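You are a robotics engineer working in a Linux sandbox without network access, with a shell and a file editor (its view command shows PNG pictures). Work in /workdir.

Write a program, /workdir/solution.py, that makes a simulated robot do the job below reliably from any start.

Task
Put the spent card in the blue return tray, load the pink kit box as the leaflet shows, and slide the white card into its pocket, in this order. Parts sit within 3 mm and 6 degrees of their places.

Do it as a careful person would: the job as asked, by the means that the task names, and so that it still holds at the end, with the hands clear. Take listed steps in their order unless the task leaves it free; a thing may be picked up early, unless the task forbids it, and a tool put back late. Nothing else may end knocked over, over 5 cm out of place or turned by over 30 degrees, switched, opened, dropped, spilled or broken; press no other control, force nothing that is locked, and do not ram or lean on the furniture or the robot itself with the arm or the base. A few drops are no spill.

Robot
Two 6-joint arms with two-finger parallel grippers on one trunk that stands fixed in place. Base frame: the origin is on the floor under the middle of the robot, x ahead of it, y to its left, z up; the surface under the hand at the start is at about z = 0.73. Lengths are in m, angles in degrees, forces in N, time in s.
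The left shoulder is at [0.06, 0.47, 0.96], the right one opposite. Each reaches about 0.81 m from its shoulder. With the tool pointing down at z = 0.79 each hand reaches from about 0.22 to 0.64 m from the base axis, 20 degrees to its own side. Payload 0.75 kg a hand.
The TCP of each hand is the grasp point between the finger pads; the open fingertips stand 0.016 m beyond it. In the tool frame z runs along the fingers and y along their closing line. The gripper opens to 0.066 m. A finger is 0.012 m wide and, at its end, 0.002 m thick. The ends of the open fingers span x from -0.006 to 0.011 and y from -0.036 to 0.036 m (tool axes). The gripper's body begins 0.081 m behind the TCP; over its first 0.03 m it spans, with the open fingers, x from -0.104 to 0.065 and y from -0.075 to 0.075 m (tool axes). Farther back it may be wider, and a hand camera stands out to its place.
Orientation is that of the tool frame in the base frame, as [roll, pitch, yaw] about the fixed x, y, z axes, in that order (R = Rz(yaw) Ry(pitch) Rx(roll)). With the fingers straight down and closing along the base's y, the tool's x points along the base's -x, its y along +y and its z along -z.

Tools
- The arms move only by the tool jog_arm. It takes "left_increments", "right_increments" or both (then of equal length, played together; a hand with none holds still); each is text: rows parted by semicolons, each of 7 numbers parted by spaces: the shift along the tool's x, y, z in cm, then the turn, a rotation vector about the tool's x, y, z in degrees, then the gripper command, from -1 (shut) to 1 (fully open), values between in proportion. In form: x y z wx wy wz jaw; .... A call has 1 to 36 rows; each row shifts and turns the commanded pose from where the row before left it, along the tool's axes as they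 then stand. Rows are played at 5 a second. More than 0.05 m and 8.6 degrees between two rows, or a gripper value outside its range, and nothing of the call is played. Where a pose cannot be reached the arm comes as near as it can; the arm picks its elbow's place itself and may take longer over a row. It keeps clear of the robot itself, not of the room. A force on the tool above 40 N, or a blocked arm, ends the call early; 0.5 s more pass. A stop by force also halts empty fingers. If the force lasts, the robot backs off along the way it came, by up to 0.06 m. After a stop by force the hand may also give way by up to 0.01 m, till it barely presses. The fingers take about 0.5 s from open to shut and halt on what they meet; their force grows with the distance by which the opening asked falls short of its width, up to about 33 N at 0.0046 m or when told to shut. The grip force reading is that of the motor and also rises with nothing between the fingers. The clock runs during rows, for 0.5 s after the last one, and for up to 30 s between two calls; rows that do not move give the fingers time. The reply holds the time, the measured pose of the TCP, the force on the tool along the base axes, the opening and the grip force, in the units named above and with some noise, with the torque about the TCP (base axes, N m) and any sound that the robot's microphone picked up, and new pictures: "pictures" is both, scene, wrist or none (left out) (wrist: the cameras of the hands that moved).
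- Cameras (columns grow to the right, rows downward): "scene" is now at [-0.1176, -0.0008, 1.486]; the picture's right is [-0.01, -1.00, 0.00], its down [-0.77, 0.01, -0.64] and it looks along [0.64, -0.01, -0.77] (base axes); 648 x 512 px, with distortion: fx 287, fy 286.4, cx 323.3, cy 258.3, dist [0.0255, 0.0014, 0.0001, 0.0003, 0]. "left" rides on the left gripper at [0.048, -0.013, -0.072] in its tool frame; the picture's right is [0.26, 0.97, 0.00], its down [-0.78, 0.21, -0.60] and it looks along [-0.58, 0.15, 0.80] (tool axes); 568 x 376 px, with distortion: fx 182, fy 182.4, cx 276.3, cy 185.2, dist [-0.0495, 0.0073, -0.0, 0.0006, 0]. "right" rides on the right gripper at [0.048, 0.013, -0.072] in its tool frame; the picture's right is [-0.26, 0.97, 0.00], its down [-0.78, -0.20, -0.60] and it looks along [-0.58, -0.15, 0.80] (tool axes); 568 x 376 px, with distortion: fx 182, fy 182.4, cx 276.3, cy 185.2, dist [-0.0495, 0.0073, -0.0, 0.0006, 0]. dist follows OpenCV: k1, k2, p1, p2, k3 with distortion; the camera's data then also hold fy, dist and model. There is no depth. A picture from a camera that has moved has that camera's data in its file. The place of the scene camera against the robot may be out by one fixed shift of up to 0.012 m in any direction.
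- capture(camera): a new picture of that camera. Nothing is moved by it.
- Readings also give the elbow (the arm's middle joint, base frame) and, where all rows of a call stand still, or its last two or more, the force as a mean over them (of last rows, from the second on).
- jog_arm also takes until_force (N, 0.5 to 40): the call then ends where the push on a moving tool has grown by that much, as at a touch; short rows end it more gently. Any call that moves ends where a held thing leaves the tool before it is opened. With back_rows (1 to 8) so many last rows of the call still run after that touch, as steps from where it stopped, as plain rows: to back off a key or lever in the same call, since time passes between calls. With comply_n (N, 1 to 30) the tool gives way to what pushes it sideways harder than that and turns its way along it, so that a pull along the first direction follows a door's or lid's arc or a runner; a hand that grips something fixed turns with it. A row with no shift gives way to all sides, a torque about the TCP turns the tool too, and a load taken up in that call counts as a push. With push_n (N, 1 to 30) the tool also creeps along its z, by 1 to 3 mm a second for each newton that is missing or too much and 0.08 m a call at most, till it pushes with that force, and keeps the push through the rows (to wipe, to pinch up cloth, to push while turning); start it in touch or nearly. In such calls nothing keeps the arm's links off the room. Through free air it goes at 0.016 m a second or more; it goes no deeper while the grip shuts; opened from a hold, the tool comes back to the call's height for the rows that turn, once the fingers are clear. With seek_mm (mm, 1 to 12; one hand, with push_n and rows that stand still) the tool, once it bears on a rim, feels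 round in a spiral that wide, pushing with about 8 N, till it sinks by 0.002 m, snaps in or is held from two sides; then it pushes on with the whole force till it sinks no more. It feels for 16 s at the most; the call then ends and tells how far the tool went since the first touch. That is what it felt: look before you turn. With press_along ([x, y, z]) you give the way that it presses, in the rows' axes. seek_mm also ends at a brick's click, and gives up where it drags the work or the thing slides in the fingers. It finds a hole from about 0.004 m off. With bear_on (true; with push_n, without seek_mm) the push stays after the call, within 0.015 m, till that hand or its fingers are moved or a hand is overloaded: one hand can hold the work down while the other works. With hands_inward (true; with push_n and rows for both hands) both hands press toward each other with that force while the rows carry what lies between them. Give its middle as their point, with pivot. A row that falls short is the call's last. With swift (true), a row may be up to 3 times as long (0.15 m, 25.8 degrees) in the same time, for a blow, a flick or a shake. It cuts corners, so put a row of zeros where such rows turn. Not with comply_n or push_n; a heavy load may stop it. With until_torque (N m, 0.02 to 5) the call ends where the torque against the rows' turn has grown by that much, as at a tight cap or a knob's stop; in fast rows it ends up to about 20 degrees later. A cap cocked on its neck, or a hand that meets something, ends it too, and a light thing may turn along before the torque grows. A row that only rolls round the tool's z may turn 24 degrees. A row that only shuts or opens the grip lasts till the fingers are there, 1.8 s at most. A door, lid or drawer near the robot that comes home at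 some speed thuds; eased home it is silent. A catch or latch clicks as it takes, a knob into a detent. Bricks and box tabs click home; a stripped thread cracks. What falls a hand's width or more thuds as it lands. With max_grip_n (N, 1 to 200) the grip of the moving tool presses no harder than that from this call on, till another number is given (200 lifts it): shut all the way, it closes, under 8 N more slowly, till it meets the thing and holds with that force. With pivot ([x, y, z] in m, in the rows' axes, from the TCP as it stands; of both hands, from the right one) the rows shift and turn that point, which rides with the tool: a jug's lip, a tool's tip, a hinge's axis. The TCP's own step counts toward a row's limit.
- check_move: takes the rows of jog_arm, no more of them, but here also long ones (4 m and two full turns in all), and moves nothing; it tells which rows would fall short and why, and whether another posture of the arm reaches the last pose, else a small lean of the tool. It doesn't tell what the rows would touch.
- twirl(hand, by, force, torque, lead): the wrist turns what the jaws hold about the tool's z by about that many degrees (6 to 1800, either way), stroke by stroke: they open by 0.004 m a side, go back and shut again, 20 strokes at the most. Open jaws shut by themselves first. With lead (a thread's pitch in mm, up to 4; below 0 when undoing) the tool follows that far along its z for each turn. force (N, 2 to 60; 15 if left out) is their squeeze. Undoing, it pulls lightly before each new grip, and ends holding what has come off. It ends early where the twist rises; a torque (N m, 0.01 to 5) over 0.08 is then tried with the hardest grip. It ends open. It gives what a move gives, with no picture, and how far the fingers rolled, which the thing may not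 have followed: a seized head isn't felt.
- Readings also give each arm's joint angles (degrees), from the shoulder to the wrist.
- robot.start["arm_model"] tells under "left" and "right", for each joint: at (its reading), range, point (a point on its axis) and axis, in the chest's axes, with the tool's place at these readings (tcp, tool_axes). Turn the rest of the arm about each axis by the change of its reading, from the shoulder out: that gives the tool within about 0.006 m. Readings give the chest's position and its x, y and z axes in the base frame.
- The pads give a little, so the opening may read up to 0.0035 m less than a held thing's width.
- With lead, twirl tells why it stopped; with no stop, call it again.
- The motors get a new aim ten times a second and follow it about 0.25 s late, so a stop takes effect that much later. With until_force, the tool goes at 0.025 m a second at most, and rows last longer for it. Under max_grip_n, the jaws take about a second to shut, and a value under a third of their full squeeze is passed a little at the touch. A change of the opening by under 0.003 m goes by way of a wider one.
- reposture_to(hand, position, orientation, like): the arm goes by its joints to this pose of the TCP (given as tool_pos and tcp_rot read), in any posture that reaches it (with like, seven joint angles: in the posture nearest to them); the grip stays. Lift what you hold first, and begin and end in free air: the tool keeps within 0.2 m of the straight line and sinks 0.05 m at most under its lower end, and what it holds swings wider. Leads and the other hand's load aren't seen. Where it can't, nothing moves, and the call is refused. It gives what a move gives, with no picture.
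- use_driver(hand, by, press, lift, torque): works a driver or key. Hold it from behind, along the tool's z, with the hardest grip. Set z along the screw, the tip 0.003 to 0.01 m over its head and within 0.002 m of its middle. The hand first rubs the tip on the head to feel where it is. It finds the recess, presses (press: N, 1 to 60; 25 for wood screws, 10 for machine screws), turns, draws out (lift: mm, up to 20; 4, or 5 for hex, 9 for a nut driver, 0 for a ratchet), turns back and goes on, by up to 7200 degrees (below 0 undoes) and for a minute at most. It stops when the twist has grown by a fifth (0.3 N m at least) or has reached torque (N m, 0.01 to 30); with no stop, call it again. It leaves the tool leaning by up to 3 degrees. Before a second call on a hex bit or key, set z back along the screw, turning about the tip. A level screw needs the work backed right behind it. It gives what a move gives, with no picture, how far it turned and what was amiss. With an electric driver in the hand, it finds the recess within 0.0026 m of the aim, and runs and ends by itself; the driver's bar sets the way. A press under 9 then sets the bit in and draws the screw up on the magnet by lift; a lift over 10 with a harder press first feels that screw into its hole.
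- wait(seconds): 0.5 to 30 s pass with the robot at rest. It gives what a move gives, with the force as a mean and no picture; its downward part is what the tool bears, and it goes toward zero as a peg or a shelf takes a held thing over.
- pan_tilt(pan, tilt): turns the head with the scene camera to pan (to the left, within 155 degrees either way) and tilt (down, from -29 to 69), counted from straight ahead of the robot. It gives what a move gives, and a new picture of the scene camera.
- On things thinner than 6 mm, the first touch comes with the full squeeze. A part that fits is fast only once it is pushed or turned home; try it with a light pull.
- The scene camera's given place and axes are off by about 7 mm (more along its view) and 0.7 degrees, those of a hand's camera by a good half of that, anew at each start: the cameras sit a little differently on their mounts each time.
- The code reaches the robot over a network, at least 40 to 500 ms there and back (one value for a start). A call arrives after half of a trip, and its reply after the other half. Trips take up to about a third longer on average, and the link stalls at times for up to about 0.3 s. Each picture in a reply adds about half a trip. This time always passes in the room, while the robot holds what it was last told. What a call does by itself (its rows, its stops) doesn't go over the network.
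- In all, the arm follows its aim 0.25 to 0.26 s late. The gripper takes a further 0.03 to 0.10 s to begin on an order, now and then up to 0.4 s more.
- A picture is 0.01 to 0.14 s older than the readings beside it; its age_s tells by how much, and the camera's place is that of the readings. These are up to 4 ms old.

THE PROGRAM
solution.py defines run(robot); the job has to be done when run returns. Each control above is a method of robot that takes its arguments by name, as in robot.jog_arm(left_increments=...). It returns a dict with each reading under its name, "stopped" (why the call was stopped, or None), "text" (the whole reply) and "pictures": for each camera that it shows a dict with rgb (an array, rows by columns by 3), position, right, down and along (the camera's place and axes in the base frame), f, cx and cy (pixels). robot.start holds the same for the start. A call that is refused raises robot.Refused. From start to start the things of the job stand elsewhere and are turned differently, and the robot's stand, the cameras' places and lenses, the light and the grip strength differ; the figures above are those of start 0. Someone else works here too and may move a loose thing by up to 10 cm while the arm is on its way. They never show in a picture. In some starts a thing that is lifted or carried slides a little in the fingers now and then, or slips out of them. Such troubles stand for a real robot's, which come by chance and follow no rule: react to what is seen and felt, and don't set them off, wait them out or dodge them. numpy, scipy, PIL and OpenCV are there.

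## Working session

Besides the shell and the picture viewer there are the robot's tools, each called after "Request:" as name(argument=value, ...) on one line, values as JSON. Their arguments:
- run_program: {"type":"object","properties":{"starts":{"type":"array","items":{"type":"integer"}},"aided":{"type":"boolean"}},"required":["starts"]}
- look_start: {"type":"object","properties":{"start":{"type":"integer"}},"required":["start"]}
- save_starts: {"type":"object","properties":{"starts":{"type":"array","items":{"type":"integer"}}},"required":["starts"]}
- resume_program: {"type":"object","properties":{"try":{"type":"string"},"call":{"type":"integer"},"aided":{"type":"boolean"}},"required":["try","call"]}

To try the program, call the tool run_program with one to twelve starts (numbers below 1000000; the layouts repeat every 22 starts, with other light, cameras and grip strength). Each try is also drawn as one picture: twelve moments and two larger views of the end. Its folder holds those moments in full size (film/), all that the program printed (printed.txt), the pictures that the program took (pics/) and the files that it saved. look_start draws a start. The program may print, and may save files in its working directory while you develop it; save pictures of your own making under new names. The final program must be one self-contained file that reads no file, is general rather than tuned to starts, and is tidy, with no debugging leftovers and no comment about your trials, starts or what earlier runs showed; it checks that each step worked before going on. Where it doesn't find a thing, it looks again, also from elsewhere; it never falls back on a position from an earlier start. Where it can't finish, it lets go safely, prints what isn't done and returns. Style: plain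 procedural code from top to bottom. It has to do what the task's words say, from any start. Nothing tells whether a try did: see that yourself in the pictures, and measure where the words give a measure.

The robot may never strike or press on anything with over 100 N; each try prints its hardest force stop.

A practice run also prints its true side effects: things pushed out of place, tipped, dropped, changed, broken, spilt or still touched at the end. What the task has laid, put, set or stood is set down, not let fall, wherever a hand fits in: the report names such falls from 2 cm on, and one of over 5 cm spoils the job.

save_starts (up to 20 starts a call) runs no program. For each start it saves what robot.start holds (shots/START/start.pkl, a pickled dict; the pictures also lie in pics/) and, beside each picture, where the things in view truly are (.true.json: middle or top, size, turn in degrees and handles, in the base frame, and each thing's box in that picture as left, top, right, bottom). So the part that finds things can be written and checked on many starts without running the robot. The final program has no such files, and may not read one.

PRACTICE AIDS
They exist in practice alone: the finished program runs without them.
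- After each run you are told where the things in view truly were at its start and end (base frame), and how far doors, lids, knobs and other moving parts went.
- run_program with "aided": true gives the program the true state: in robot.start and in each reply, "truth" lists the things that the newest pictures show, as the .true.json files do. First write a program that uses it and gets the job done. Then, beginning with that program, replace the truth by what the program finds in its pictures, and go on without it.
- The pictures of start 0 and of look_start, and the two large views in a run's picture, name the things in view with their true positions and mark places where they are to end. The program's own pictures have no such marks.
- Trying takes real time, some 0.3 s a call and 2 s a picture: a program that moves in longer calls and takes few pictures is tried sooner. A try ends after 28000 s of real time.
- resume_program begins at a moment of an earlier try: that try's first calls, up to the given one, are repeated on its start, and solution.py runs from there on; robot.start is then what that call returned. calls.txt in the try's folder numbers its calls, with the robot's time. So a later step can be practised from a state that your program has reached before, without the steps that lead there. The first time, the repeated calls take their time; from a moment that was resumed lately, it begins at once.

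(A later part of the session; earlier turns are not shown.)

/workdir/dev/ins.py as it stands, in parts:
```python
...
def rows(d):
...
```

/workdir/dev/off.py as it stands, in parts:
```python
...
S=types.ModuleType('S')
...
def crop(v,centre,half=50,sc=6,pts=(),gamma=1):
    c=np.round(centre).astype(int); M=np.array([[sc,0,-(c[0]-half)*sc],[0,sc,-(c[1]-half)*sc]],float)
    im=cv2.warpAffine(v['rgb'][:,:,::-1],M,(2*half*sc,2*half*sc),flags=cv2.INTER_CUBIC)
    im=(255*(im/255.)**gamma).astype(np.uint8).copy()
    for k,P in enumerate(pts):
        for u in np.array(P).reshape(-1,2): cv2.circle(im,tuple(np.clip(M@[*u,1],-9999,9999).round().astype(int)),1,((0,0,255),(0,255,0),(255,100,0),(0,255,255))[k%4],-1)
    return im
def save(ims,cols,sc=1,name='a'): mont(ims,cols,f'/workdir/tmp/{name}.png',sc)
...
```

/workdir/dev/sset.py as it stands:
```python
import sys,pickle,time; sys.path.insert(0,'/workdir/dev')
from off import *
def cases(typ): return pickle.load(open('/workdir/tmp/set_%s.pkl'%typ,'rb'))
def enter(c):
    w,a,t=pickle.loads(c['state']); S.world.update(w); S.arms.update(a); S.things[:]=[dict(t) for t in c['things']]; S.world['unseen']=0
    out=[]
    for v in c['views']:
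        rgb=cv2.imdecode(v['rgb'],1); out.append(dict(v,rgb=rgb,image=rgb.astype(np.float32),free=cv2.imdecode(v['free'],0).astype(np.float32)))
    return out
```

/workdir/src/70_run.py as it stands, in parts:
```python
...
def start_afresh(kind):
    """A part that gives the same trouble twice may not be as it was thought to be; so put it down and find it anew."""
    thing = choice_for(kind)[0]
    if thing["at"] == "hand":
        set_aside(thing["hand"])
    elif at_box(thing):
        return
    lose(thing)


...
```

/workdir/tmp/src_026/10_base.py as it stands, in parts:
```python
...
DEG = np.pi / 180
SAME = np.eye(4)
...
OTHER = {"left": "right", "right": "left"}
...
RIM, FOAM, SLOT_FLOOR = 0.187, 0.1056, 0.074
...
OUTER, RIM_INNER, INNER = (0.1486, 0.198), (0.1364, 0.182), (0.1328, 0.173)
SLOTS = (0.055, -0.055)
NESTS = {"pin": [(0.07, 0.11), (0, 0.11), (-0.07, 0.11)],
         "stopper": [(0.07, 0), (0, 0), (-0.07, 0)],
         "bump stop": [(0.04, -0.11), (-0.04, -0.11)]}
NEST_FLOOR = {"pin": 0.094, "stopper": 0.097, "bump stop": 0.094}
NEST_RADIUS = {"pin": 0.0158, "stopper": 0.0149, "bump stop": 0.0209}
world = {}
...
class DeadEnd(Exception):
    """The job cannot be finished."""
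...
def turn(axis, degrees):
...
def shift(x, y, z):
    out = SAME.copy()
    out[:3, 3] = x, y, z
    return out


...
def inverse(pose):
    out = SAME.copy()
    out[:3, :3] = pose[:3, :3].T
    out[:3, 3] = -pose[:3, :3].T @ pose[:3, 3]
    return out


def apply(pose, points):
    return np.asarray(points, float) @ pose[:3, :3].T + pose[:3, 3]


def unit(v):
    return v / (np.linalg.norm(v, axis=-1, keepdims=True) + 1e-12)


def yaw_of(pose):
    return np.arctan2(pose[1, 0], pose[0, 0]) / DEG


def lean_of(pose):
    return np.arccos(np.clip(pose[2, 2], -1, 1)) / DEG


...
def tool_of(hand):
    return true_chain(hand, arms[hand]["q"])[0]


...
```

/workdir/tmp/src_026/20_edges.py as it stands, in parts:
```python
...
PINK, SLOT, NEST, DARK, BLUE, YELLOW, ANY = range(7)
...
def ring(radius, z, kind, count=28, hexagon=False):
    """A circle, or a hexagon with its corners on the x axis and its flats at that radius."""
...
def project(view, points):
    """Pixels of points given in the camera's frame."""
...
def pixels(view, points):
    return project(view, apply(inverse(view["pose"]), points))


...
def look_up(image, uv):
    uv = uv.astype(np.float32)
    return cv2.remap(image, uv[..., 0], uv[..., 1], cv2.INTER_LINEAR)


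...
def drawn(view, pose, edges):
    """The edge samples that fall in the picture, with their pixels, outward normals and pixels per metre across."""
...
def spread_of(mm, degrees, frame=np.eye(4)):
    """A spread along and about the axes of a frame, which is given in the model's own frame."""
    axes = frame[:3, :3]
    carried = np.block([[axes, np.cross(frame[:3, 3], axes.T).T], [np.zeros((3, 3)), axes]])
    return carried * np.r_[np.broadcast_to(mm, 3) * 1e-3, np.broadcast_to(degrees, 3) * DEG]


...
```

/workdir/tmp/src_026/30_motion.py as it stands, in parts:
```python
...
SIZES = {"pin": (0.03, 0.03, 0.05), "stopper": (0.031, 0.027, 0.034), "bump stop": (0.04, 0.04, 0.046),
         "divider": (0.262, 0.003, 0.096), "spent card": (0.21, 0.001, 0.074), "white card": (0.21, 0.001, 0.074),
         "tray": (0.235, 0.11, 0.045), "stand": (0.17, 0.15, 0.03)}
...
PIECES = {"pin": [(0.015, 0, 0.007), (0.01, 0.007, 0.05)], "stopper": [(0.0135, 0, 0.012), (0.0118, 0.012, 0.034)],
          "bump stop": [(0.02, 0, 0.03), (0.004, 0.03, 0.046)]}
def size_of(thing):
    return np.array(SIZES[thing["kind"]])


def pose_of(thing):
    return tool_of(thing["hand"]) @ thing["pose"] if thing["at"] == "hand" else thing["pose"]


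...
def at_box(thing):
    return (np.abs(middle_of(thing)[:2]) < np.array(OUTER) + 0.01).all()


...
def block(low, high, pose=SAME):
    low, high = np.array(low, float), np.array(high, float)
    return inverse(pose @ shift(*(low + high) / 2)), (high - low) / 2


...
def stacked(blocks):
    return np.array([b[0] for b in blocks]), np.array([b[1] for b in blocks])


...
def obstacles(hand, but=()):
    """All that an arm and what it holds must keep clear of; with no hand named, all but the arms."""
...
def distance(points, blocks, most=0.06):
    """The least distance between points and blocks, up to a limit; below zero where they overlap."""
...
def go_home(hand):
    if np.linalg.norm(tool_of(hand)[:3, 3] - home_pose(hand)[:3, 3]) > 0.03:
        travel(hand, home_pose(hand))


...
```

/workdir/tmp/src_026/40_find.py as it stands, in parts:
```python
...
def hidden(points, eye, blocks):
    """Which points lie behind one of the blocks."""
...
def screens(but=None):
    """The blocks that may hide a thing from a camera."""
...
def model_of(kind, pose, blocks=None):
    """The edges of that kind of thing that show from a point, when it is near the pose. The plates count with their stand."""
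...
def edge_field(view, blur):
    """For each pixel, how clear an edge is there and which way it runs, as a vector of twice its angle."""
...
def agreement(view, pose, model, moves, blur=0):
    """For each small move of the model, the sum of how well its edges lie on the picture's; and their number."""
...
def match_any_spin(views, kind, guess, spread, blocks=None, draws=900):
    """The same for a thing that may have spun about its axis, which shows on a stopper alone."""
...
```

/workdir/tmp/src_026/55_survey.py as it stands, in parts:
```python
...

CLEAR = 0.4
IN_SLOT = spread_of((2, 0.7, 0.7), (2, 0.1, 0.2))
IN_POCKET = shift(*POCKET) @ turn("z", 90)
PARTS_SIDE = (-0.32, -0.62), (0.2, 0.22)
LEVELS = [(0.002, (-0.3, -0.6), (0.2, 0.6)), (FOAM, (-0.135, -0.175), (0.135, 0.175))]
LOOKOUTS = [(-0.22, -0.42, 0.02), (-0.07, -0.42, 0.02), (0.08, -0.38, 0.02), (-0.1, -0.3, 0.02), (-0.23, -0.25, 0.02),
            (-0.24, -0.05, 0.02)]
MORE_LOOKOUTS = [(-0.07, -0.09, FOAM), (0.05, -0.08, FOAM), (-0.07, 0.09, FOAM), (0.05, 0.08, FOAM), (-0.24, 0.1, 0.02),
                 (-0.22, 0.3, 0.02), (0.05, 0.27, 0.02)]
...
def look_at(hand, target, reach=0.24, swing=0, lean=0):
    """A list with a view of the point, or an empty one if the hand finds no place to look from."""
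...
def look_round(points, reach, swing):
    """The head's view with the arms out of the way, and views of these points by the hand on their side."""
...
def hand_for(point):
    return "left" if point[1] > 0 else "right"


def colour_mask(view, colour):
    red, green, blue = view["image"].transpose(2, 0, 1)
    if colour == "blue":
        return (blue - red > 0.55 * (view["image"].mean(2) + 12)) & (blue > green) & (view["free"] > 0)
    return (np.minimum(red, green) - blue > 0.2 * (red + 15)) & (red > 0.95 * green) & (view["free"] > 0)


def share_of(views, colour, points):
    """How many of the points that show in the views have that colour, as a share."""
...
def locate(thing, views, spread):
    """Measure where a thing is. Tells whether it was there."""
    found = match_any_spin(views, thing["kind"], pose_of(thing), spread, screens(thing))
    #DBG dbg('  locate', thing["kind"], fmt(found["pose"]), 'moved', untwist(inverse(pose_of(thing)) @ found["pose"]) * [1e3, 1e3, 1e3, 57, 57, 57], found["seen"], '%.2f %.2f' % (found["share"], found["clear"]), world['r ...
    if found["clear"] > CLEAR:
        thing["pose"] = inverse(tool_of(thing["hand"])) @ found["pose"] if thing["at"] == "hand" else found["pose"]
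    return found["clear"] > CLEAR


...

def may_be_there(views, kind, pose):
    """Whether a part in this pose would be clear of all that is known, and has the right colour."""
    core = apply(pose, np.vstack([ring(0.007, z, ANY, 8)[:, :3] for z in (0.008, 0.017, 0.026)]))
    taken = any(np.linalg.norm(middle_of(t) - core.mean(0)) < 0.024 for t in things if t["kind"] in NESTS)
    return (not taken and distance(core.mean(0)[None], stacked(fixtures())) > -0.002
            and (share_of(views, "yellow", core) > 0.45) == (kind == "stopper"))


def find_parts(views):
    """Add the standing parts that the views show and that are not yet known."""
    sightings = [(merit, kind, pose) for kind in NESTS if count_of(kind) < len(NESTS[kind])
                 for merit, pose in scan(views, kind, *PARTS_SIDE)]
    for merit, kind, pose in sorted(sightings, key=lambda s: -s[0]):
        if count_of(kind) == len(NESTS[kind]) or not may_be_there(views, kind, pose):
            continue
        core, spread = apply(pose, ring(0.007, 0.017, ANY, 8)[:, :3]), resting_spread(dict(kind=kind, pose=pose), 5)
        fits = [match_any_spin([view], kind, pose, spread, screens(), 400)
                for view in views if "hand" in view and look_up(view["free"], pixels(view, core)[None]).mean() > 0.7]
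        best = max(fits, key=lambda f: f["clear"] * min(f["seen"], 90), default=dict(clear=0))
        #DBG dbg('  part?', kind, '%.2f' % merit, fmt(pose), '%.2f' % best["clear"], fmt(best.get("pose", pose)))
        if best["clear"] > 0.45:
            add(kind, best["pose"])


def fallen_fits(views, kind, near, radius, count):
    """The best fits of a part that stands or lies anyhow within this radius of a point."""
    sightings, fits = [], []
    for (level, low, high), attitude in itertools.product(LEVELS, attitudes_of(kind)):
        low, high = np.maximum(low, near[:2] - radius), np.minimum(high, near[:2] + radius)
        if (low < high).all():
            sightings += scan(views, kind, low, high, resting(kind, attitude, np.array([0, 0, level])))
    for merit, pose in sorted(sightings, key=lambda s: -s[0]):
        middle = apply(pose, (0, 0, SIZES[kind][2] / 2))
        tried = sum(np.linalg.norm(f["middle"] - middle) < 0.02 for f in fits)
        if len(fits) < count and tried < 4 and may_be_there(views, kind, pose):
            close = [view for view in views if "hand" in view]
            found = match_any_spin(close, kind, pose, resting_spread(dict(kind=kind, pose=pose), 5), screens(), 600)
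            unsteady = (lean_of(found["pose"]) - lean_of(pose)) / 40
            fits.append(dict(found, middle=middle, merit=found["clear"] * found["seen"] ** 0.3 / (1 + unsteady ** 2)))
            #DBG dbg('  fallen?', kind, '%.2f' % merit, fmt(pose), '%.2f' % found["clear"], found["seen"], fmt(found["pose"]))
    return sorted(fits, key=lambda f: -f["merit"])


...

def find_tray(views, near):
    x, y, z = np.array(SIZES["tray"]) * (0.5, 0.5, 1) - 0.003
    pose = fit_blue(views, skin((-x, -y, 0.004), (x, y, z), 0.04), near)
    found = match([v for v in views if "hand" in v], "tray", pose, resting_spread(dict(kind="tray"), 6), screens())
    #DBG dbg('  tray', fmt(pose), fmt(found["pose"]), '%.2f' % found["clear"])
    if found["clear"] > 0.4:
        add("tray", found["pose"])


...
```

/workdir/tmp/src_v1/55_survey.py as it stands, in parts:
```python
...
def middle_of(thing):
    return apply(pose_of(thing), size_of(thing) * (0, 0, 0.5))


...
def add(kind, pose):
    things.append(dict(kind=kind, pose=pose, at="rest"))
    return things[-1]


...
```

```bash
cd /workdir; export OPENBLAS_NUM_THREADS=1; cp -r src tmp/src_027; python3 - <<'E'
p='src/55_survey.py'; s=open(p).read()
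a=s.index("def fallen_fits("); b=s.index("def find_tray(")
new='''def ground(points):
    """The height of the table, the insert or a nest's floor under these points."""
    heights = np.where((np.abs(points[..., :2]) < OUTER).all(-1), FOAM, 0.002)
    for kind, places in NESTS.items():
        for place in places:
            heights[np.linalg.norm(points[..., :2] - place, axis=-1) < NEST_RADIUS[kind] + 0.001] = NEST_FLOOR[kind]
    return heights


def strangeness(view, grid, plain):
    """How the plain part of a surface looks in a view: layers for its colour and its edges being out of the ordinary."""
    eye, ahead = view["pose"][:3, 3], apply(inverse(view["pose"]), grid)
    uv, far = project(view, ahead), np.linalg.norm(ahead, axis=2)
    sharp = np.minimum(view["f"] / far / 700, 1) * unit(eye - grid)[..., 2]
    seen = plain & (ahead[..., 2] > 0.45 * far) & (sharp > 0.15) & (look_up(cv2.erode(view["free"], np.ones((5, 5))), uv) > 0.99)
    known = [block(*(size_of(t) * [[-0.5, -0.5, 0], [0.5, 0.5, 1]] + [[-0.004], [0.004]]), pose_of(t)) for t in things]
    seen[seen] = ~hidden(grid[seen], eye, stacked(known + list(zip(*screens())) + [block((-0.2, -0.235, 0), (0.2, 0.235, 0.042))]))
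    shade, odd = np.dstack([np.log(look_up(view["image"], uv) + 12), np.ones(seen.shape)]), 0
    for _ in range(3):
        around = cv2.GaussianBlur(shade * (seen * (1 - odd) ** 2)[..., None], (0, 0), 8)
        off = shade[..., :3] - around[..., :3] / (around[..., 3:] + 1e-6)
        odd = 1 - 1 / (1 + (off.mean(2) / 0.25) ** 2 + (np.ptp(off, axis=2) / 0.125) ** 2)
    strength = np.linalg.norm(edge_field(view, 0), axis=2, keepdims=True)
    edges = look_up(cv2.GaussianBlur(np.dstack([edge_field(view, 0), strength]) * strength ** 3, (0, 0), 0.7), uv)
    return (np.dstack([odd, edges, np.ones(seen.shape)]) * (seen * sharp)[..., None]).astype(np.float32)


def odd_spots(views, near, radius):
    """Where something unknown seems to be, the likeliest first: it differs from its surroundings and has edges all round."""
    spots, step, height = [], 0.003, 0.014
    for level, low, high in LEVELS:
        x, y = np.meshgrid(*[np.arange(a, b, step) for a, b in zip(low, high)])
        grid, sums = np.dstack([x, y, np.full(x.shape, level)]), 0
        plain = cv2.erode(((ground(grid) == level) & (np.abs(np.abs(y) - SLOTS[0]) > 0.002)).astype(np.uint8), np.ones((3, 3))) > 0
        for view in views:
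            eye, layers = view["pose"][:3, 3], strangeness(view, grid, plain)
            behind = ((grid + (grid - eye) * height / (eye[2] - level - height))[..., :2] - low) / step
            close, wide = (look_up(cv2.GaussianBlur(layers, (0, 0), blur), behind) for blur in (1.7, 3))
            sums = sums + np.dstack([close[..., 0], close[..., 4], wide[..., 3] - np.hypot(wide[..., 1], wide[..., 2]), wide[..., 4]])
        merit = cv2.GaussianBlur(np.sqrt(np.abs(sums[..., ::2] / (sums[..., 1::2] + 0.3)).prod(2)), (0, 0), 1)
        peaks = (merit == cv2.dilate(merit, np.ones((17, 17)))) & (merit > 0.12) & (np.hypot(x - near[0], y - near[1]) < radius)
        spots += zip(merit[peaks], grid[peaks] + (0, 0, height))
    #DBG dbg('  odd', [('%.2f' % m, (p * 1e3).round().tolist()) for m, p in sorted(spots, key=lambda s: -s[0])[:4]])
    return [point for _, point in sorted(spots, key=lambda s: -s[0])]


def fit_fallen(views, kind, near):
    """The best fit of a part that stands, lies or leans anyhow near a point."""
    rims = np.vstack([ring(radius, z, ANY, 12)[:, :3] for radius, *ends in PIECES[kind] for z in np.linspace(*ends, 4)])
    centred, screen, sightings = shift(0, 0, -SIZES[kind][2] / 2), screens(), []
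    moves = np.array(list(itertools.product(np.arange(-9, 10) * 0.003, np.arange(-9, 10) * 0.003, [0])))
    for lean in sorted({*range(0, 181, 15), *STEADY[kind]}):
        for heading in np.linspace(0, 360, int(26 * np.sin(lean * DEG)) + 1, endpoint=False):
            pose = shift(*near) @ turn("z", heading) @ turn("y", lean) @ turn("z", 30) @ centred
            points = apply(pose, rims) + moves[:, None]
            dropped = moves + np.outer((ground(points) - points[..., 2]).max(1), (0, 0, 1))
            sums = [agreement(view, pose, model_of(kind, pose, screen), np.pad(dropped @ pose[:3, :3], ((0, 0), (0, 3))), 1.0)
                    for view in views]
            merit = sum(s for s, _ in sums) / max(sum(n for _, n in sums), 25) ** 0.7
            sightings.append((merit.max(), shift(*dropped[merit.argmax()]) @ pose))
    fits = [dict(clear=0, merit=0)]
    for _, pose in sorted(sightings, key=lambda s: -s[0]):
        if len(fits) <= 8 and may_be_there(views, kind, pose):
            found = match_any_spin(views, kind, pose, spread_of(2, (5, 5, 0.1), inverse(centred)), screen, 500)
            unsteady = min(abs(lean_of(found["pose"]) - lean) for lean in STEADY[kind])
            fits.append(dict(found, merit=found["clear"] * found["seen"] ** 0.3 * (1 - 0.01 * min(unsteady, 10))))
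    return max(fits, key=lambda f: f["merit"])


def search_part(kind):
    """Look for a part that was moved or has fallen: first near where it was lost, then everywhere."""
    near = world.get("lost at", np.zeros(3))
    for radius, swing in ((0.16, 0), (0.8, 30), (0.8, -30)):
        points = sorted(LOOKOUTS + MORE_LOOKOUTS, key=lambda p: np.linalg.norm(p[:2] - near[:2]))
        points = [p for k, p in enumerate(points) if k < 3 or np.linalg.norm(p[:2] - near[:2]) < radius]
        world["unseen"] = 0.06
        views = look_round(sorted(points, key=hand_for), 0.24, swing)
        for spot in odd_spots(views, near, radius)[:3]:
            go_home(OTHER[hand_for(spot)])
            close = [view for aside in (-35, 35) for view in look_at(hand_for(spot), spot, 0.17, aside)]
            fits = {each: fit_fallen(close, each, spot) for each in NESTS if close and odd_spots(close, spot, 0.03)}
            #DBG dbg('  fallen?', [(k, '%.2f %.2f' % (f["clear"], f["merit"]), fmt(f.get("pose", SAME))) for k, f in fits.items()])
            if fits and max(fits, key=lambda each: fits[each]["merit"]) == kind and fits[kind]["clear"] > FAINT:
                world["unseen"] = 0
                return add(kind, fits[kind]["pose"])
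    raise DeadEnd(f"a {kind} is nowhere to be seen")


'''
s=s[:a]+new+s[b:]
s=s.replace("CLEAR = 0.4\n","CLEAR, FAINT = 0.4, 0.32\n")
s=s.replace("LEVELS = [(0.002, (-0.3, -0.6), (0.2, 0.6)), (FOAM, (-0.135, -0.175), (0.135, 0.175))]","LEVELS = [(0.002, (-0.27, -0.572), (0.19, 0.44)), (FOAM, (-0.13, -0.17), (0.131, 0.171))]\nSTEADY = {\"pin\": (0, 97, 180), \"stopper\": (0, 94, 180), \"bump stop\": (0, 90, 135)}")
open(p,'w').write(s)
E
cat > dev/s3.py <<'E'
import sys; sys.path.insert(0,'/workdir/dev')
from sset import *
S.dbg=lambda *a:None
C=cases('close'); seen=set(); part=int(sys.argv[1])
for k,c in enumerate(C):
    hv=c['views'][0]['pose']
    V=enter(c); 
    # aim point of the two views
    rays=[(v['pose'][:3,3],v['pose'][:3,:3]@unit(np.array([0,-.42,1]))) for v in V]
    if len(rays)<2: continue
    A=sum(np.eye(3)-np.outer(d,d) for _,d in rays); aimp=np.linalg.lstsq(A,sum((np.eye(3)-np.outer(d,d))@o for o,d in rays),rcond=None)[0]
    T=[t for t in c['truth'] if np.linalg.norm(t['middle']-aimp)<.045]
    key=(c['name'].split('/')[0],str([np.round(t['middle']*1e2) for t in T] or np.round(aimp*20)))
    if key in seen: continue
    seen.add(key)
    if len(seen)%2!=part or (sys.argv[2:] and str(k) not in sys.argv[2:]): continue
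    t0=time.time(); O=odd_spots(V,T[0]['middle'] if T else aimp,.04)
    s='%d %s '%(k,c['name'])+(' '.join('%s%d'%(t['kind'][0],t['tilt']) for t in T) or 'nothing')
    if O:
        F={kind:fit_fallen(V,kind,O[0]) for kind in NESTS}; b=max(F,key=lambda k:F[k]['merit']); f=F[b]
        if 'pose' in f:
            s+=' -> %s%d %.2f'%(b[0],lean_of(f['pose']),f['clear'])+' next %.2f'%(sorted(g['merit'] for g in F.values())[1]/f['merit'])
            if T:
                e=np.linalg.norm(apply(f['pose'],(0,0,SIZES[b][2]/2))-T[0]['middle'])*1e3; s+=' %.0fmm'%e+(' BAD' if e>6 or abs(lean_of(f['pose'])-T[0]['tilt'])>9 or b!=T[0]['kind'] or f['clear']<FAINT else '')
            elif f['clear']>FAINT: s+=' FALSE '+S.fmt(f['pose'])
    else: s+=' no spot'+' BAD'*bool(T)
    print(s,'%.0fs'%(time.time()-t0),flush=True)
E
(python3 dev/s3.py 0 > tmp/o0.txt 2>&1 &); timeout 560 python3 dev/s3.py 1 > tmp/o1.txt 2>&1; cat tmp/o0.txt tmp/o1.txt | sort -n | cut -c1-130
```

```text
0 21.66/107 p0 -> p6 0.63 next 0.52 5mm 17s
1 21.66/265 s94 -> s94 0.65 next 0.69 5mm 18s
2 21.66/420 s0 -> s1 0.71 next 0.47 9mm BAD 18s
3 21.68/257 s94 -> s94 0.69 next 0.47 4mm 17s
4 21.69/228 s96 -> s95 0.64 next 0.49 4mm 17s
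5 21.69/419 b0 -> b0 0.75 next 0.70 6mm 16s
6 21.69/467 b0 -> b0 0.78 next 0.73 3mm 16s
7 21.76/205 s0 -> s0 0.75 next 0.53 4mm 18s
8 23.101/137 nothing no spot 0s
9 23.101/168 p0 -> p2 0.70 next 0.31 3mm 17s
10 23.101/299 s0 -> s1 0.71 next 0.50 7mm BAD 18s
11 25.111/335 b0 -> b0 0.79 next 0.68 6mm 16s
12 25.119/288 s0 -> s1 0.73 next 0.57 5mm 18s
13 26.128/98 p0 -> p0 0.68 next 0.35 7mm BAD 18s
14 26.131/244 s0 -> s0 0.77 next 0.56 4mm 19s
15 26.131/295 s20 -> s20 0.66 next 0.84 5mm 20s
19 26.131/439 b0 -> b1 0.78 next 0.65 3mm 17s
20 26.134/189 s0 -> s0 0.72 next 0.50 4mm 20s
21 27.0/127 nothing no spot 0s
22 27.0/131 nothing no spot 0s
23 27.0/135 nothing no spot 0s
24 27.0/169 nothing no spot 0s
25 27.0/274 nothing no spot 0s
26 27.0/286 nothing no spot 0s
27 27.0/298 nothing -> p3 0.38 next 0.72 FALSE (-170.8 319.4 2.4 | yaw 30.1 lean 3.9) 17s
28 27.0/310 nothing -> p97 0.88 next 0.76 FALSE (-161.6 386.7 18.9 | yaw 4.2 lean 97.1) 17s
29 27.0/337 nothing no spot 1s
30 27.0/487 nothing no spot 0s
31 27.0/642 nothing no spot 1s
32 27.0/764 s0 -> s0 0.75 next 0.57 5mm 21s
33 27.0/848 s0 -> s0 0.72 next 0.50 4mm 20s
34 27.0/896 b0 -> b0 0.80 next 0.77 5mm 18s
35 27.0/938 b0 -> b0 0.76 next 0.51 5mm 19s
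36 27.1/133 p0 -> p0 0.68 next 0.36 2mm 16s
37 27.1/226 p0 -> p1 0.61 next 0.45 2mm 17s
38 27.1/308 nothing no spot 0s
39 27.1/342 nothing no spot 0s
40 27.1/375 s94 no spot BAD 0s
41 27.1/401 s94 -> s95 0.57 next 0.47 6mm 19s
42 27.1/426 s94 -> s97 0.64 next 0.42 5mm 19s
44 27.1/546 s29 no spot BAD 0s
47 27.1/607 b0 -> b1 0.71 next 0.71 2mm 16s
48 27.1/650 b0 -> b0 0.76 next 0.64 2mm 17s
49 27.1/847 b0 -> b0 0.73 next 0.68 4mm 16s
51 27.1/1208 b0 -> b1 0.72 next 0.77 3mm 16s
52 27.13/108 nothing no spot 0s
53 27.13/113 nothing no spot 0s
54 27.13/118 p89 -> p91 0.51 next 0.69 1mm 17s
58 27.13/171 p75 -> p76 0.45 next 0.74 1mm 16s
59 27.13/175 nothing no spot 0s
60 27.13/491 p0 -> p0 0.61 next 0.33 4mm 17s
63 27.13/612 p74 -> p76 0.52 next 0.64 5mm 16s
64 27.13/646 nothing no spot 0s
65 27.13/658 nothing no spot 0s
66 27.13/670 nothing no spot 0s
67 27.13/674 nothing no spot 0s
68 27.13/686 nothing no spot 0s
70 27.13/711 nothing no spot 0s
72 27.13/739 nothing no spot 0s
75 27.13/790 nothing -> p91 0.61 next 0.78 FALSE (-73.8 401.9 22.9 | yaw 157.1 lean 91.9) 15s
76 27.13/834 s94 -> s95 0.66 next 0.55 4mm 18s
77 27.13/947 s0 -> s2 0.68 next 0.61 3mm 17s
78 27.13/991 nothing no spot 0s
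79 27.13/1067 nothing no spot 0s
80 27.13/1071 nothing no spot 0s
81 27.13/1075 nothing no spot 0s
82 27.13/1109 nothing no spot 0s
83 27.13/1113 nothing -> p4 0.50 next 0.59 FALSE (-98.8 348.0 -1.0 | yaw 30.0 lean 4.2) 15s
86 27.13/1144 nothing no spot 0s
87 27.13/1177 nothing -> p87 0.59 next 0.66 FALSE (-74.2 400.6 17.9 | yaw -37.0 lean 88.0) 15s
88 27.13/1181 nothing no spot 0s
92 27.13/1233 nothing no spot 0s
96 27.13/1277 nothing no spot 0s
100 27.13/1322 nothing no spot 0s
101 27.16/157 nothing no spot 0s
102 27.16/161 nothing no spot 0s
104 27.16/199 nothing no spot 0s
105 27.16/273 nothing no spot 0s
107 27.16/297 nothing no spot 0s
108 27.16/301 nothing no spot 0s
109 27.16/305 nothing no spot 0s
110 27.16/317 nothing no spot 0s
111 27.16/321 nothing no spot 0s
112 27.16/441 s0 -> s0 0.64 next 0.52 2mm 17s
113 27.16/490 b20 -> b158 0.78 next 0.76 15mm BAD 17s
114 27.16/554 b90 -> b87 0.60 next 0.73 5mm 16s
115 27.16/617 nothing no spot 0s
116 27.18/230 nothing no spot 0s
117 27.18/353 b0 -> b1 0.81 next 0.60 4mm 16s
118 27.18/402 b0 -> b1 0.82 next 0.62 5mm 16s
119 27.19/130 nothing no spot 0s
120 27.19/134 nothing no spot 0s
121 27.19/139 nothing no spot 0s
122 27.19/173 nothing no spot 0s
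123 27.19/281 nothing no spot 0s
124 27.19/293 nothing no spot 0s
125 27.19/297 nothing no spot 0s
126 27.19/301 nothing no spot 0s
128 27.19/345 nothing no spot 0s
129 27.19/349 nothing no spot 0s
130 27.19/363 nothing no spot 0s
131 27.19/388 s180 -> s179 0.72 next 0.46 1mm 17s
132 27.19/471 s0 -> s1 0.69 next 0.56 1mm 18s
133 27.19/568 s0 -> s3 0.75 next 0.58 2mm 17s
134 27.19/613 b0 -> b5 0.74 next 0.69 3mm 16s
135 27.19/627 b0 -> b2 0.75 next 0.65 4mm 15s
136 27.19/701 b0 -> b0 0.77 next 0.66 4mm 15s
137 27.2/97 p0 -> p1 0.64 next 0.38 4mm 16s
138 27.2/143 nothing no spot 0s
139 27.2/189 p97 -> p99 0.50 next 0.59 7mm BAD 16s
141 27.2/319 p97 -> p97 0.52 next 0.53 1mm 16s
142 27.2/494 b90 -> b86 0.59 next 0.72 3mm 16s
143 27.2/554 b106 -> b104 0.60 next 0.77 2mm 16s
144 27.21/224 p0 -> p0 0.66 next 0.41 3mm 16s
145 27.21/333 s20 -> s19 0.60 next 0.80 5mm 17s
147 27.21/486 b39 -> b140 0.92 next 0.61 16mm BAD 15s
150 27.21/626 b90 -> b87 0.55 next 0.88 8mm BAD 15s
152 27.3/474 b90 -> b96 0.66 next 0.85 4mm 16s
154 27.7/153 nothing no spot 0s
156 27.7/191 nothing no spot 0s
158 27.7/199 nothing no spot 0s
160 27.7/346 nothing no spot 0s
164 27.7/409 s0 -> s1 0.71 next 0.45 2mm 18s
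166 27.7/593 s0 -> s1 0.70 next 0.47 1mm 17s
```

```bash
cd /workdir; export OPENBLAS_NUM_THREADS=1; cat > dev/s4.py <<'E'
import sys; sys.path.insert(0,'/workdir/dev')
from sset import *
C=cases('close'); ims=[]
for k in map(int,sys.argv[1:]):
    c=C[k]; V=enter(c); t=min(c['truth'],key=lambda t:np.linalg.norm(pixels(V[0],t['middle'])-[280,110])); m=t['middle']; kind=t['kind']
    odd_spots(V,m,.05); f=fit_fallen(V,kind,m); print(k,t,S.fmt(f['pose']),f['clear'])
    for v in V:
        e=drawn(v,f['pose'],model_of(kind,f['pose'],screens())(apply(inverse(f['pose']),v['pose'][:3,3])))[1]
        ims.append(crop(v,pixels(v,m),45,3,[e]))
save(ims,4)
E
python3 dev/s4.py 44 113 147 150
```

```text
  odd []
44 {'kind': 'stopper', 'middle': array([-0.04, -0.11,  0.11]), 'tilt': 29, 'yaw': 159.0} (-33.7 -120.0 101.8 | yaw 121.7 lean 32.5) 0.6767244730401913
  odd [('0.36', [-6.0, -341.0, 16.0]), ('0.24', [30.0, -320.0, 16.0])]
113 {'kind': 'bump stop', 'middle': array([ 0.01, -0.32,  0.03]), 'tilt': 20, 'yaw': 86.0} (8.9 -322.9 39.1 | yaw -18.6 lean 158.8) 0.7588528594079871
  odd [('0.22', [-25.0, -101.0, 120.0]), ('0.20', [-34.0, -131.0, 120.0])]
147 {'kind': 'bump stop', 'middle': array([-0.04, -0.11,  0.12]), 'tilt': 39, 'yaw': -46.0} (-27.9 -103.9 104.2 | yaw -115.1 lean 39.6) 0.8445082884047351
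  odd [('0.41', [30.0, -299.0, 16.0])]
150 {'kind': 'bump stop', 'middle': array([ 0.04, -0.28,  0.02]), 'tilt': 90, 'yaw': -107.0} (54.0 -291.3 19.1 | yaw -110.8 lean 87.7) 0.5523846458429867
```

View /workdir/tmp/a.png

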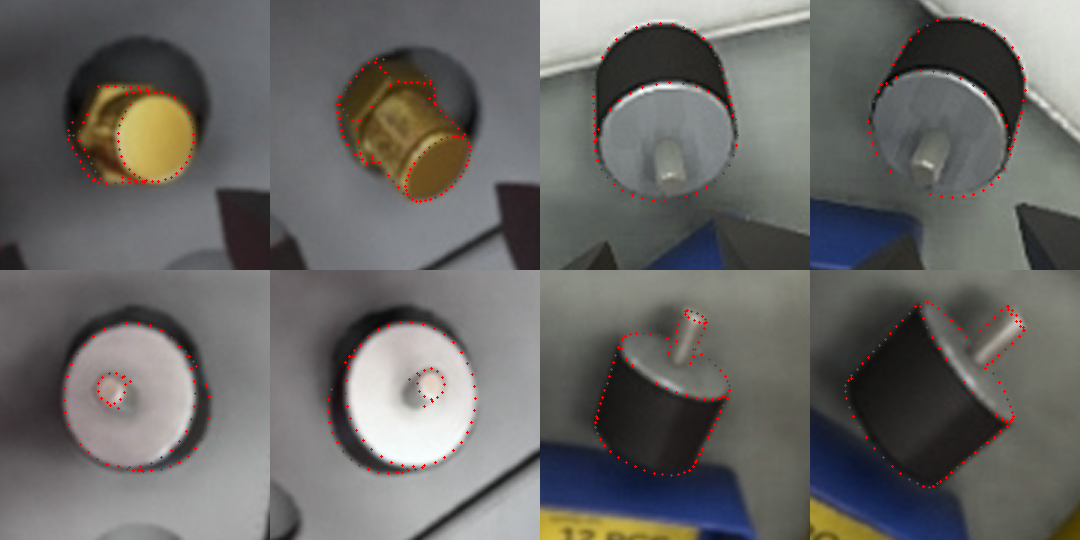

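```bash
cd /workdir; export OPENBLAS_NUM_THREADS=1; python3 - <<'E'
p='src/55_survey.py'; s=open(p).read()
s=s.replace('''    """How the plain part of a surface looks in a view: layers for its colour and its edges being out of the ordinary."""
''','''    """How a surface looks in a view: layers for its colour and its edges being out of the ordinary, and their weight.

    Where the surface is not plain, being dark is nothing odd.
    """
''')
s=s.replace("    seen = plain & (ahead[..., 2]","    seen = (ahead[..., 2]")
s=s.replace("shade * (seen * (1 - odd) ** 2)[..., None]","shade * (seen * plain * (1 - odd) ** 2)[..., None]")
s=s.replace("    strength = np.linalg.norm(edge_field(view, 0)","    seen &= plain | (off.mean(2) > 0.2) | (np.ptp(off, axis=2) > 0.25)\n    strength = np.linalg.norm(edge_field(view, 0)")
s=s.replace('''    if colour == "blue":
        return (blue''','''    if colour == "black":
        return (view["image"].max(2) < 0.6 * np.median(view["image"][view["free"] > 0])) & (view["free"] > 0)
    if colour == "blue":
        return (blue''')
a=s.index("def may_be_there"); b=s.index("def find_parts")
s=s[:a]+'''def may_be_there(views, kind, pose):
    """Whether a part in this pose would be clear of all that is known, and has the right colour. A bump stop's foot is black."""
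    core = apply(pose, np.vstack([ring(0.007, z, ANY, 8)[:, :3] for z in (0.008, 0.017, 0.026)]))
    taken = any(np.linalg.norm(middle_of(t) - core.mean(0)) < 0.024 for t in things if t["kind"] in NESTS)
    below = [view for view in views if kind == "bump stop" and unit(apply(inverse(pose), view["pose"][:3, 3]))[2] < -0.4]
    return (not taken and distance(core.mean(0)[None], obstacles(None)) > -0.002
            and (share_of(views, "yellow", core) > 0.45) == (kind == "stopper")
            and (not below or share_of(below, "black", apply(pose, ring(0.012, 0, ANY, 12)[:, :3])) > 0.4))


'''+s[b:]
s=s.replace('''        world["unseen"] = 0.06
        views = look_round(sorted(points, key=hand_for), 0.24, swing)
        for spot in odd_spots(views, near, radius)[:3]:
            go_home(OTHER[hand_for(spot)])
            close = [view for aside in (-35, 35) for view in look_at(hand_for(spot), spot, 0.17, aside)]
''','''        world["unseen"] = 0.06
        for spot in odd_spots(look_round(sorted(points, key=hand_for), 0.24, swing), near, radius)[:3]:
            go_home(OTHER[hand_for(spot)])
            world["unseen"] = 0.06
            close = [view for aside in (-35, 35) for view in look_at(hand_for(spot), spot, 0.17, aside)]
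            world["unseen"] = 0
''').replace('''                world["unseen"] = 0
                return add(kind, fits[kind]["pose"])''','''                pose = fits[kind]["pose"]
                return add(kind, pose if lean_of(pose) > 8 else shift(*pose[:3, 3]) @ turn("z", yaw_of(pose)))''')
s=s.replace('''    if found["clear"] > CLEAR:
        thing["pose"] = inverse(tool_of(thing["hand"])) @ found["pose"] if thing["at"] == "hand" else found["pose"]
    return found["clear"] > CLEAR
''','''    there = found["clear"] > (FAINT if thing["kind"] == "pin" and lean_of(pose_of(thing)) > 45 else CLEAR)
    if there:
        thing["pose"] = inverse(tool_of(thing["hand"])) @ found["pose"] if thing["at"] == "hand" else found["pose"]
    return there
''').replace('''    """Measure where a thing is. Tells whether it was there."""''','''    """Measure where a thing is. Tells whether it was there; a lying pin's shiny sides show but faintly."""''')
open(p,'w').write(s)
p='src/70_run.py'; s=open(p).read()
s=s.replace('''    elif at_box(thing):
        return
''','')
open(p,'w').write(s)
E
cat > dev/s5.py <<'E'
import sys; sys.path.insert(0,'/workdir/dev')
from sset import *
S.dbg=lambda *a:None
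R=cases('round'); seen=set(); rows=[]
for k,c in enumerate(R):
    T=[t for t in c['truth'] if t['middle'][2]>0 and t['middle'][0]<.17 and t['tilt']!=15]
    key=(c['name'].split('/')[0],len(c['views'])>6,str([np.round(t['middle']*1e2) for t in T]))
    if key in seen or not T or (len(c['views'])>6 and k%2): continue
    seen.add(key); V=enter(c); near=S.world.get('lost at',np.zeros(3)); rad=.8 if len(V)>6 else .16
    O=odd_spots(V,near,rad); F=[j for j,o in enumerate(O) if all(np.linalg.norm(o-t['middle'])>.035 for t in T)]
    for t in T:
        if np.linalg.norm((t['middle']-near)[:2])>rad: continue
        h=[j for j,o in enumerate(O) if np.linalg.norm(o-t['middle'])<.03][:1]
        rows.append((k,t['kind'][0]+str(t['tilt']),sum(f<h[0] for f in F) if h else 99,np.abs(O[h[0]]-t['middle'])[:2].max()*1e3 if h else 0,len(V),np.round(O[F[0]]*1e3) if F else None))
print(len(rows),'first',sum(r[2]==0 for r in rows),'err',np.percentile([r[3] for r in rows],[50,90,100]))
for r in rows:
    if r[2]: print(r)
E
(python3 dev/s5.py > tmp/o0.txt 2>&1 &); for p in 0 1; do python3 dev/s3.py $p 27 28 44 75 83 87 113 147 150 152 142 143 114 21 22 23 24 25 26 29 30 31 52 53 59 64 65 66 67 68 101 102 104 105 107 115 116 119 120 121 154 156 158 160; done | sort -n; cat tmp/o0.txt
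```

```text
21 27.0/127 nothing no spot 1s
22 27.0/131 nothing no spot 1s
23 27.0/135 nothing no spot 0s
24 27.0/169 nothing no spot 1s
25 27.0/274 nothing no spot 0s
26 27.0/286 nothing no spot 1s
27 27.0/298 nothing -> p133 0.42 next 0.76 FALSE (-172.2 348.2 40.4 | yaw 44.8 lean 133.1) 22s
28 27.0/310 nothing -> b154 0.47 next 0.97 FALSE (-167.9 358.7 44.5 | yaw -19.1 lean 154.7) 34s
29 27.0/337 nothing no spot 1s
30 27.0/487 nothing no spot 1s
31 27.0/642 nothing no spot 1s
44 27.1/546 s29 -> s32 0.67 next 0.73 1mm 22s
52 27.13/108 nothing no spot 1s
53 27.13/113 nothing no spot 1s
59 27.13/175 nothing no spot 1s
64 27.13/646 nothing no spot 0s
65 27.13/658 nothing no spot 1s
66 27.13/670 nothing no spot 0s
67 27.13/674 nothing no spot 1s
68 27.13/686 nothing no spot 0s
75 27.13/790 nothing -> p92 0.57 next 0.68 FALSE (-74.1 402.0 23.4 | yaw 157.1 lean 92.0) 33s
83 27.13/1113 nothing -> p5 0.49 next 0.62 FALSE (-99.2 347.5 0.0 | yaw 30.0 lean 5.7) 33s
87 27.13/1177 nothing -> p100 0.60 next 0.85 FALSE (-65.9 452.4 18.2 | yaw -0.9 lean 100.7) 22s
101 27.16/157 nothing no spot 1s
102 27.16/161 nothing no spot 1s
104 27.16/199 nothing no spot 0s
105 27.16/273 nothing no spot 1s
107 27.16/297 nothing no spot 0s
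113 27.16/490 b20 -> b20 0.71 next 0.77 3mm 19s
114 27.16/554 b90 -> b87 0.60 next 0.73 5mm 28s
115 27.16/617 nothing no spot 1s
116 27.18/230 nothing no spot 1s
119 27.19/130 nothing no spot 1s
120 27.19/134 nothing no spot 1s
121 27.19/139 nothing no spot 1s
142 27.2/494 b90 -> b86 0.59 next 0.73 3mm 31s
143 27.2/554 b106 -> b104 0.62 next 0.75 2mm 20s
147 27.21/486 b39 -> b39 0.85 next 0.65 2mm 19s
150 27.21/626 b90 -> b87 0.55 next 0.88 8mm BAD 19s
152 27.3/474 b90 -> b96 0.66 next 0.81 4mm 18s
154 27.7/153 nothing no spot 1s
156 27.7/191 nothing no spot 0s
158 27.7/199 nothing no spot 0s
160 27.7/346 nothing no spot 1s
97 first 96 err [11. 23. 28.]
(81, 'b20', 99, 0, 4, array([-117., -254.,   16.]))
159 27.7/312 p0 -> p0 0.65 next 0.40 1mm 29s
161 27.7/358 nothing no spot 1s
165 27.7/458 p109 s0 no spot BAD 1s
167 27.7/701 s0 -> s1 0.71 next 0.45 2mm 35s
169 27.7/1022 b90 -> b87 0.62 next 0.71 3mm 42s
```

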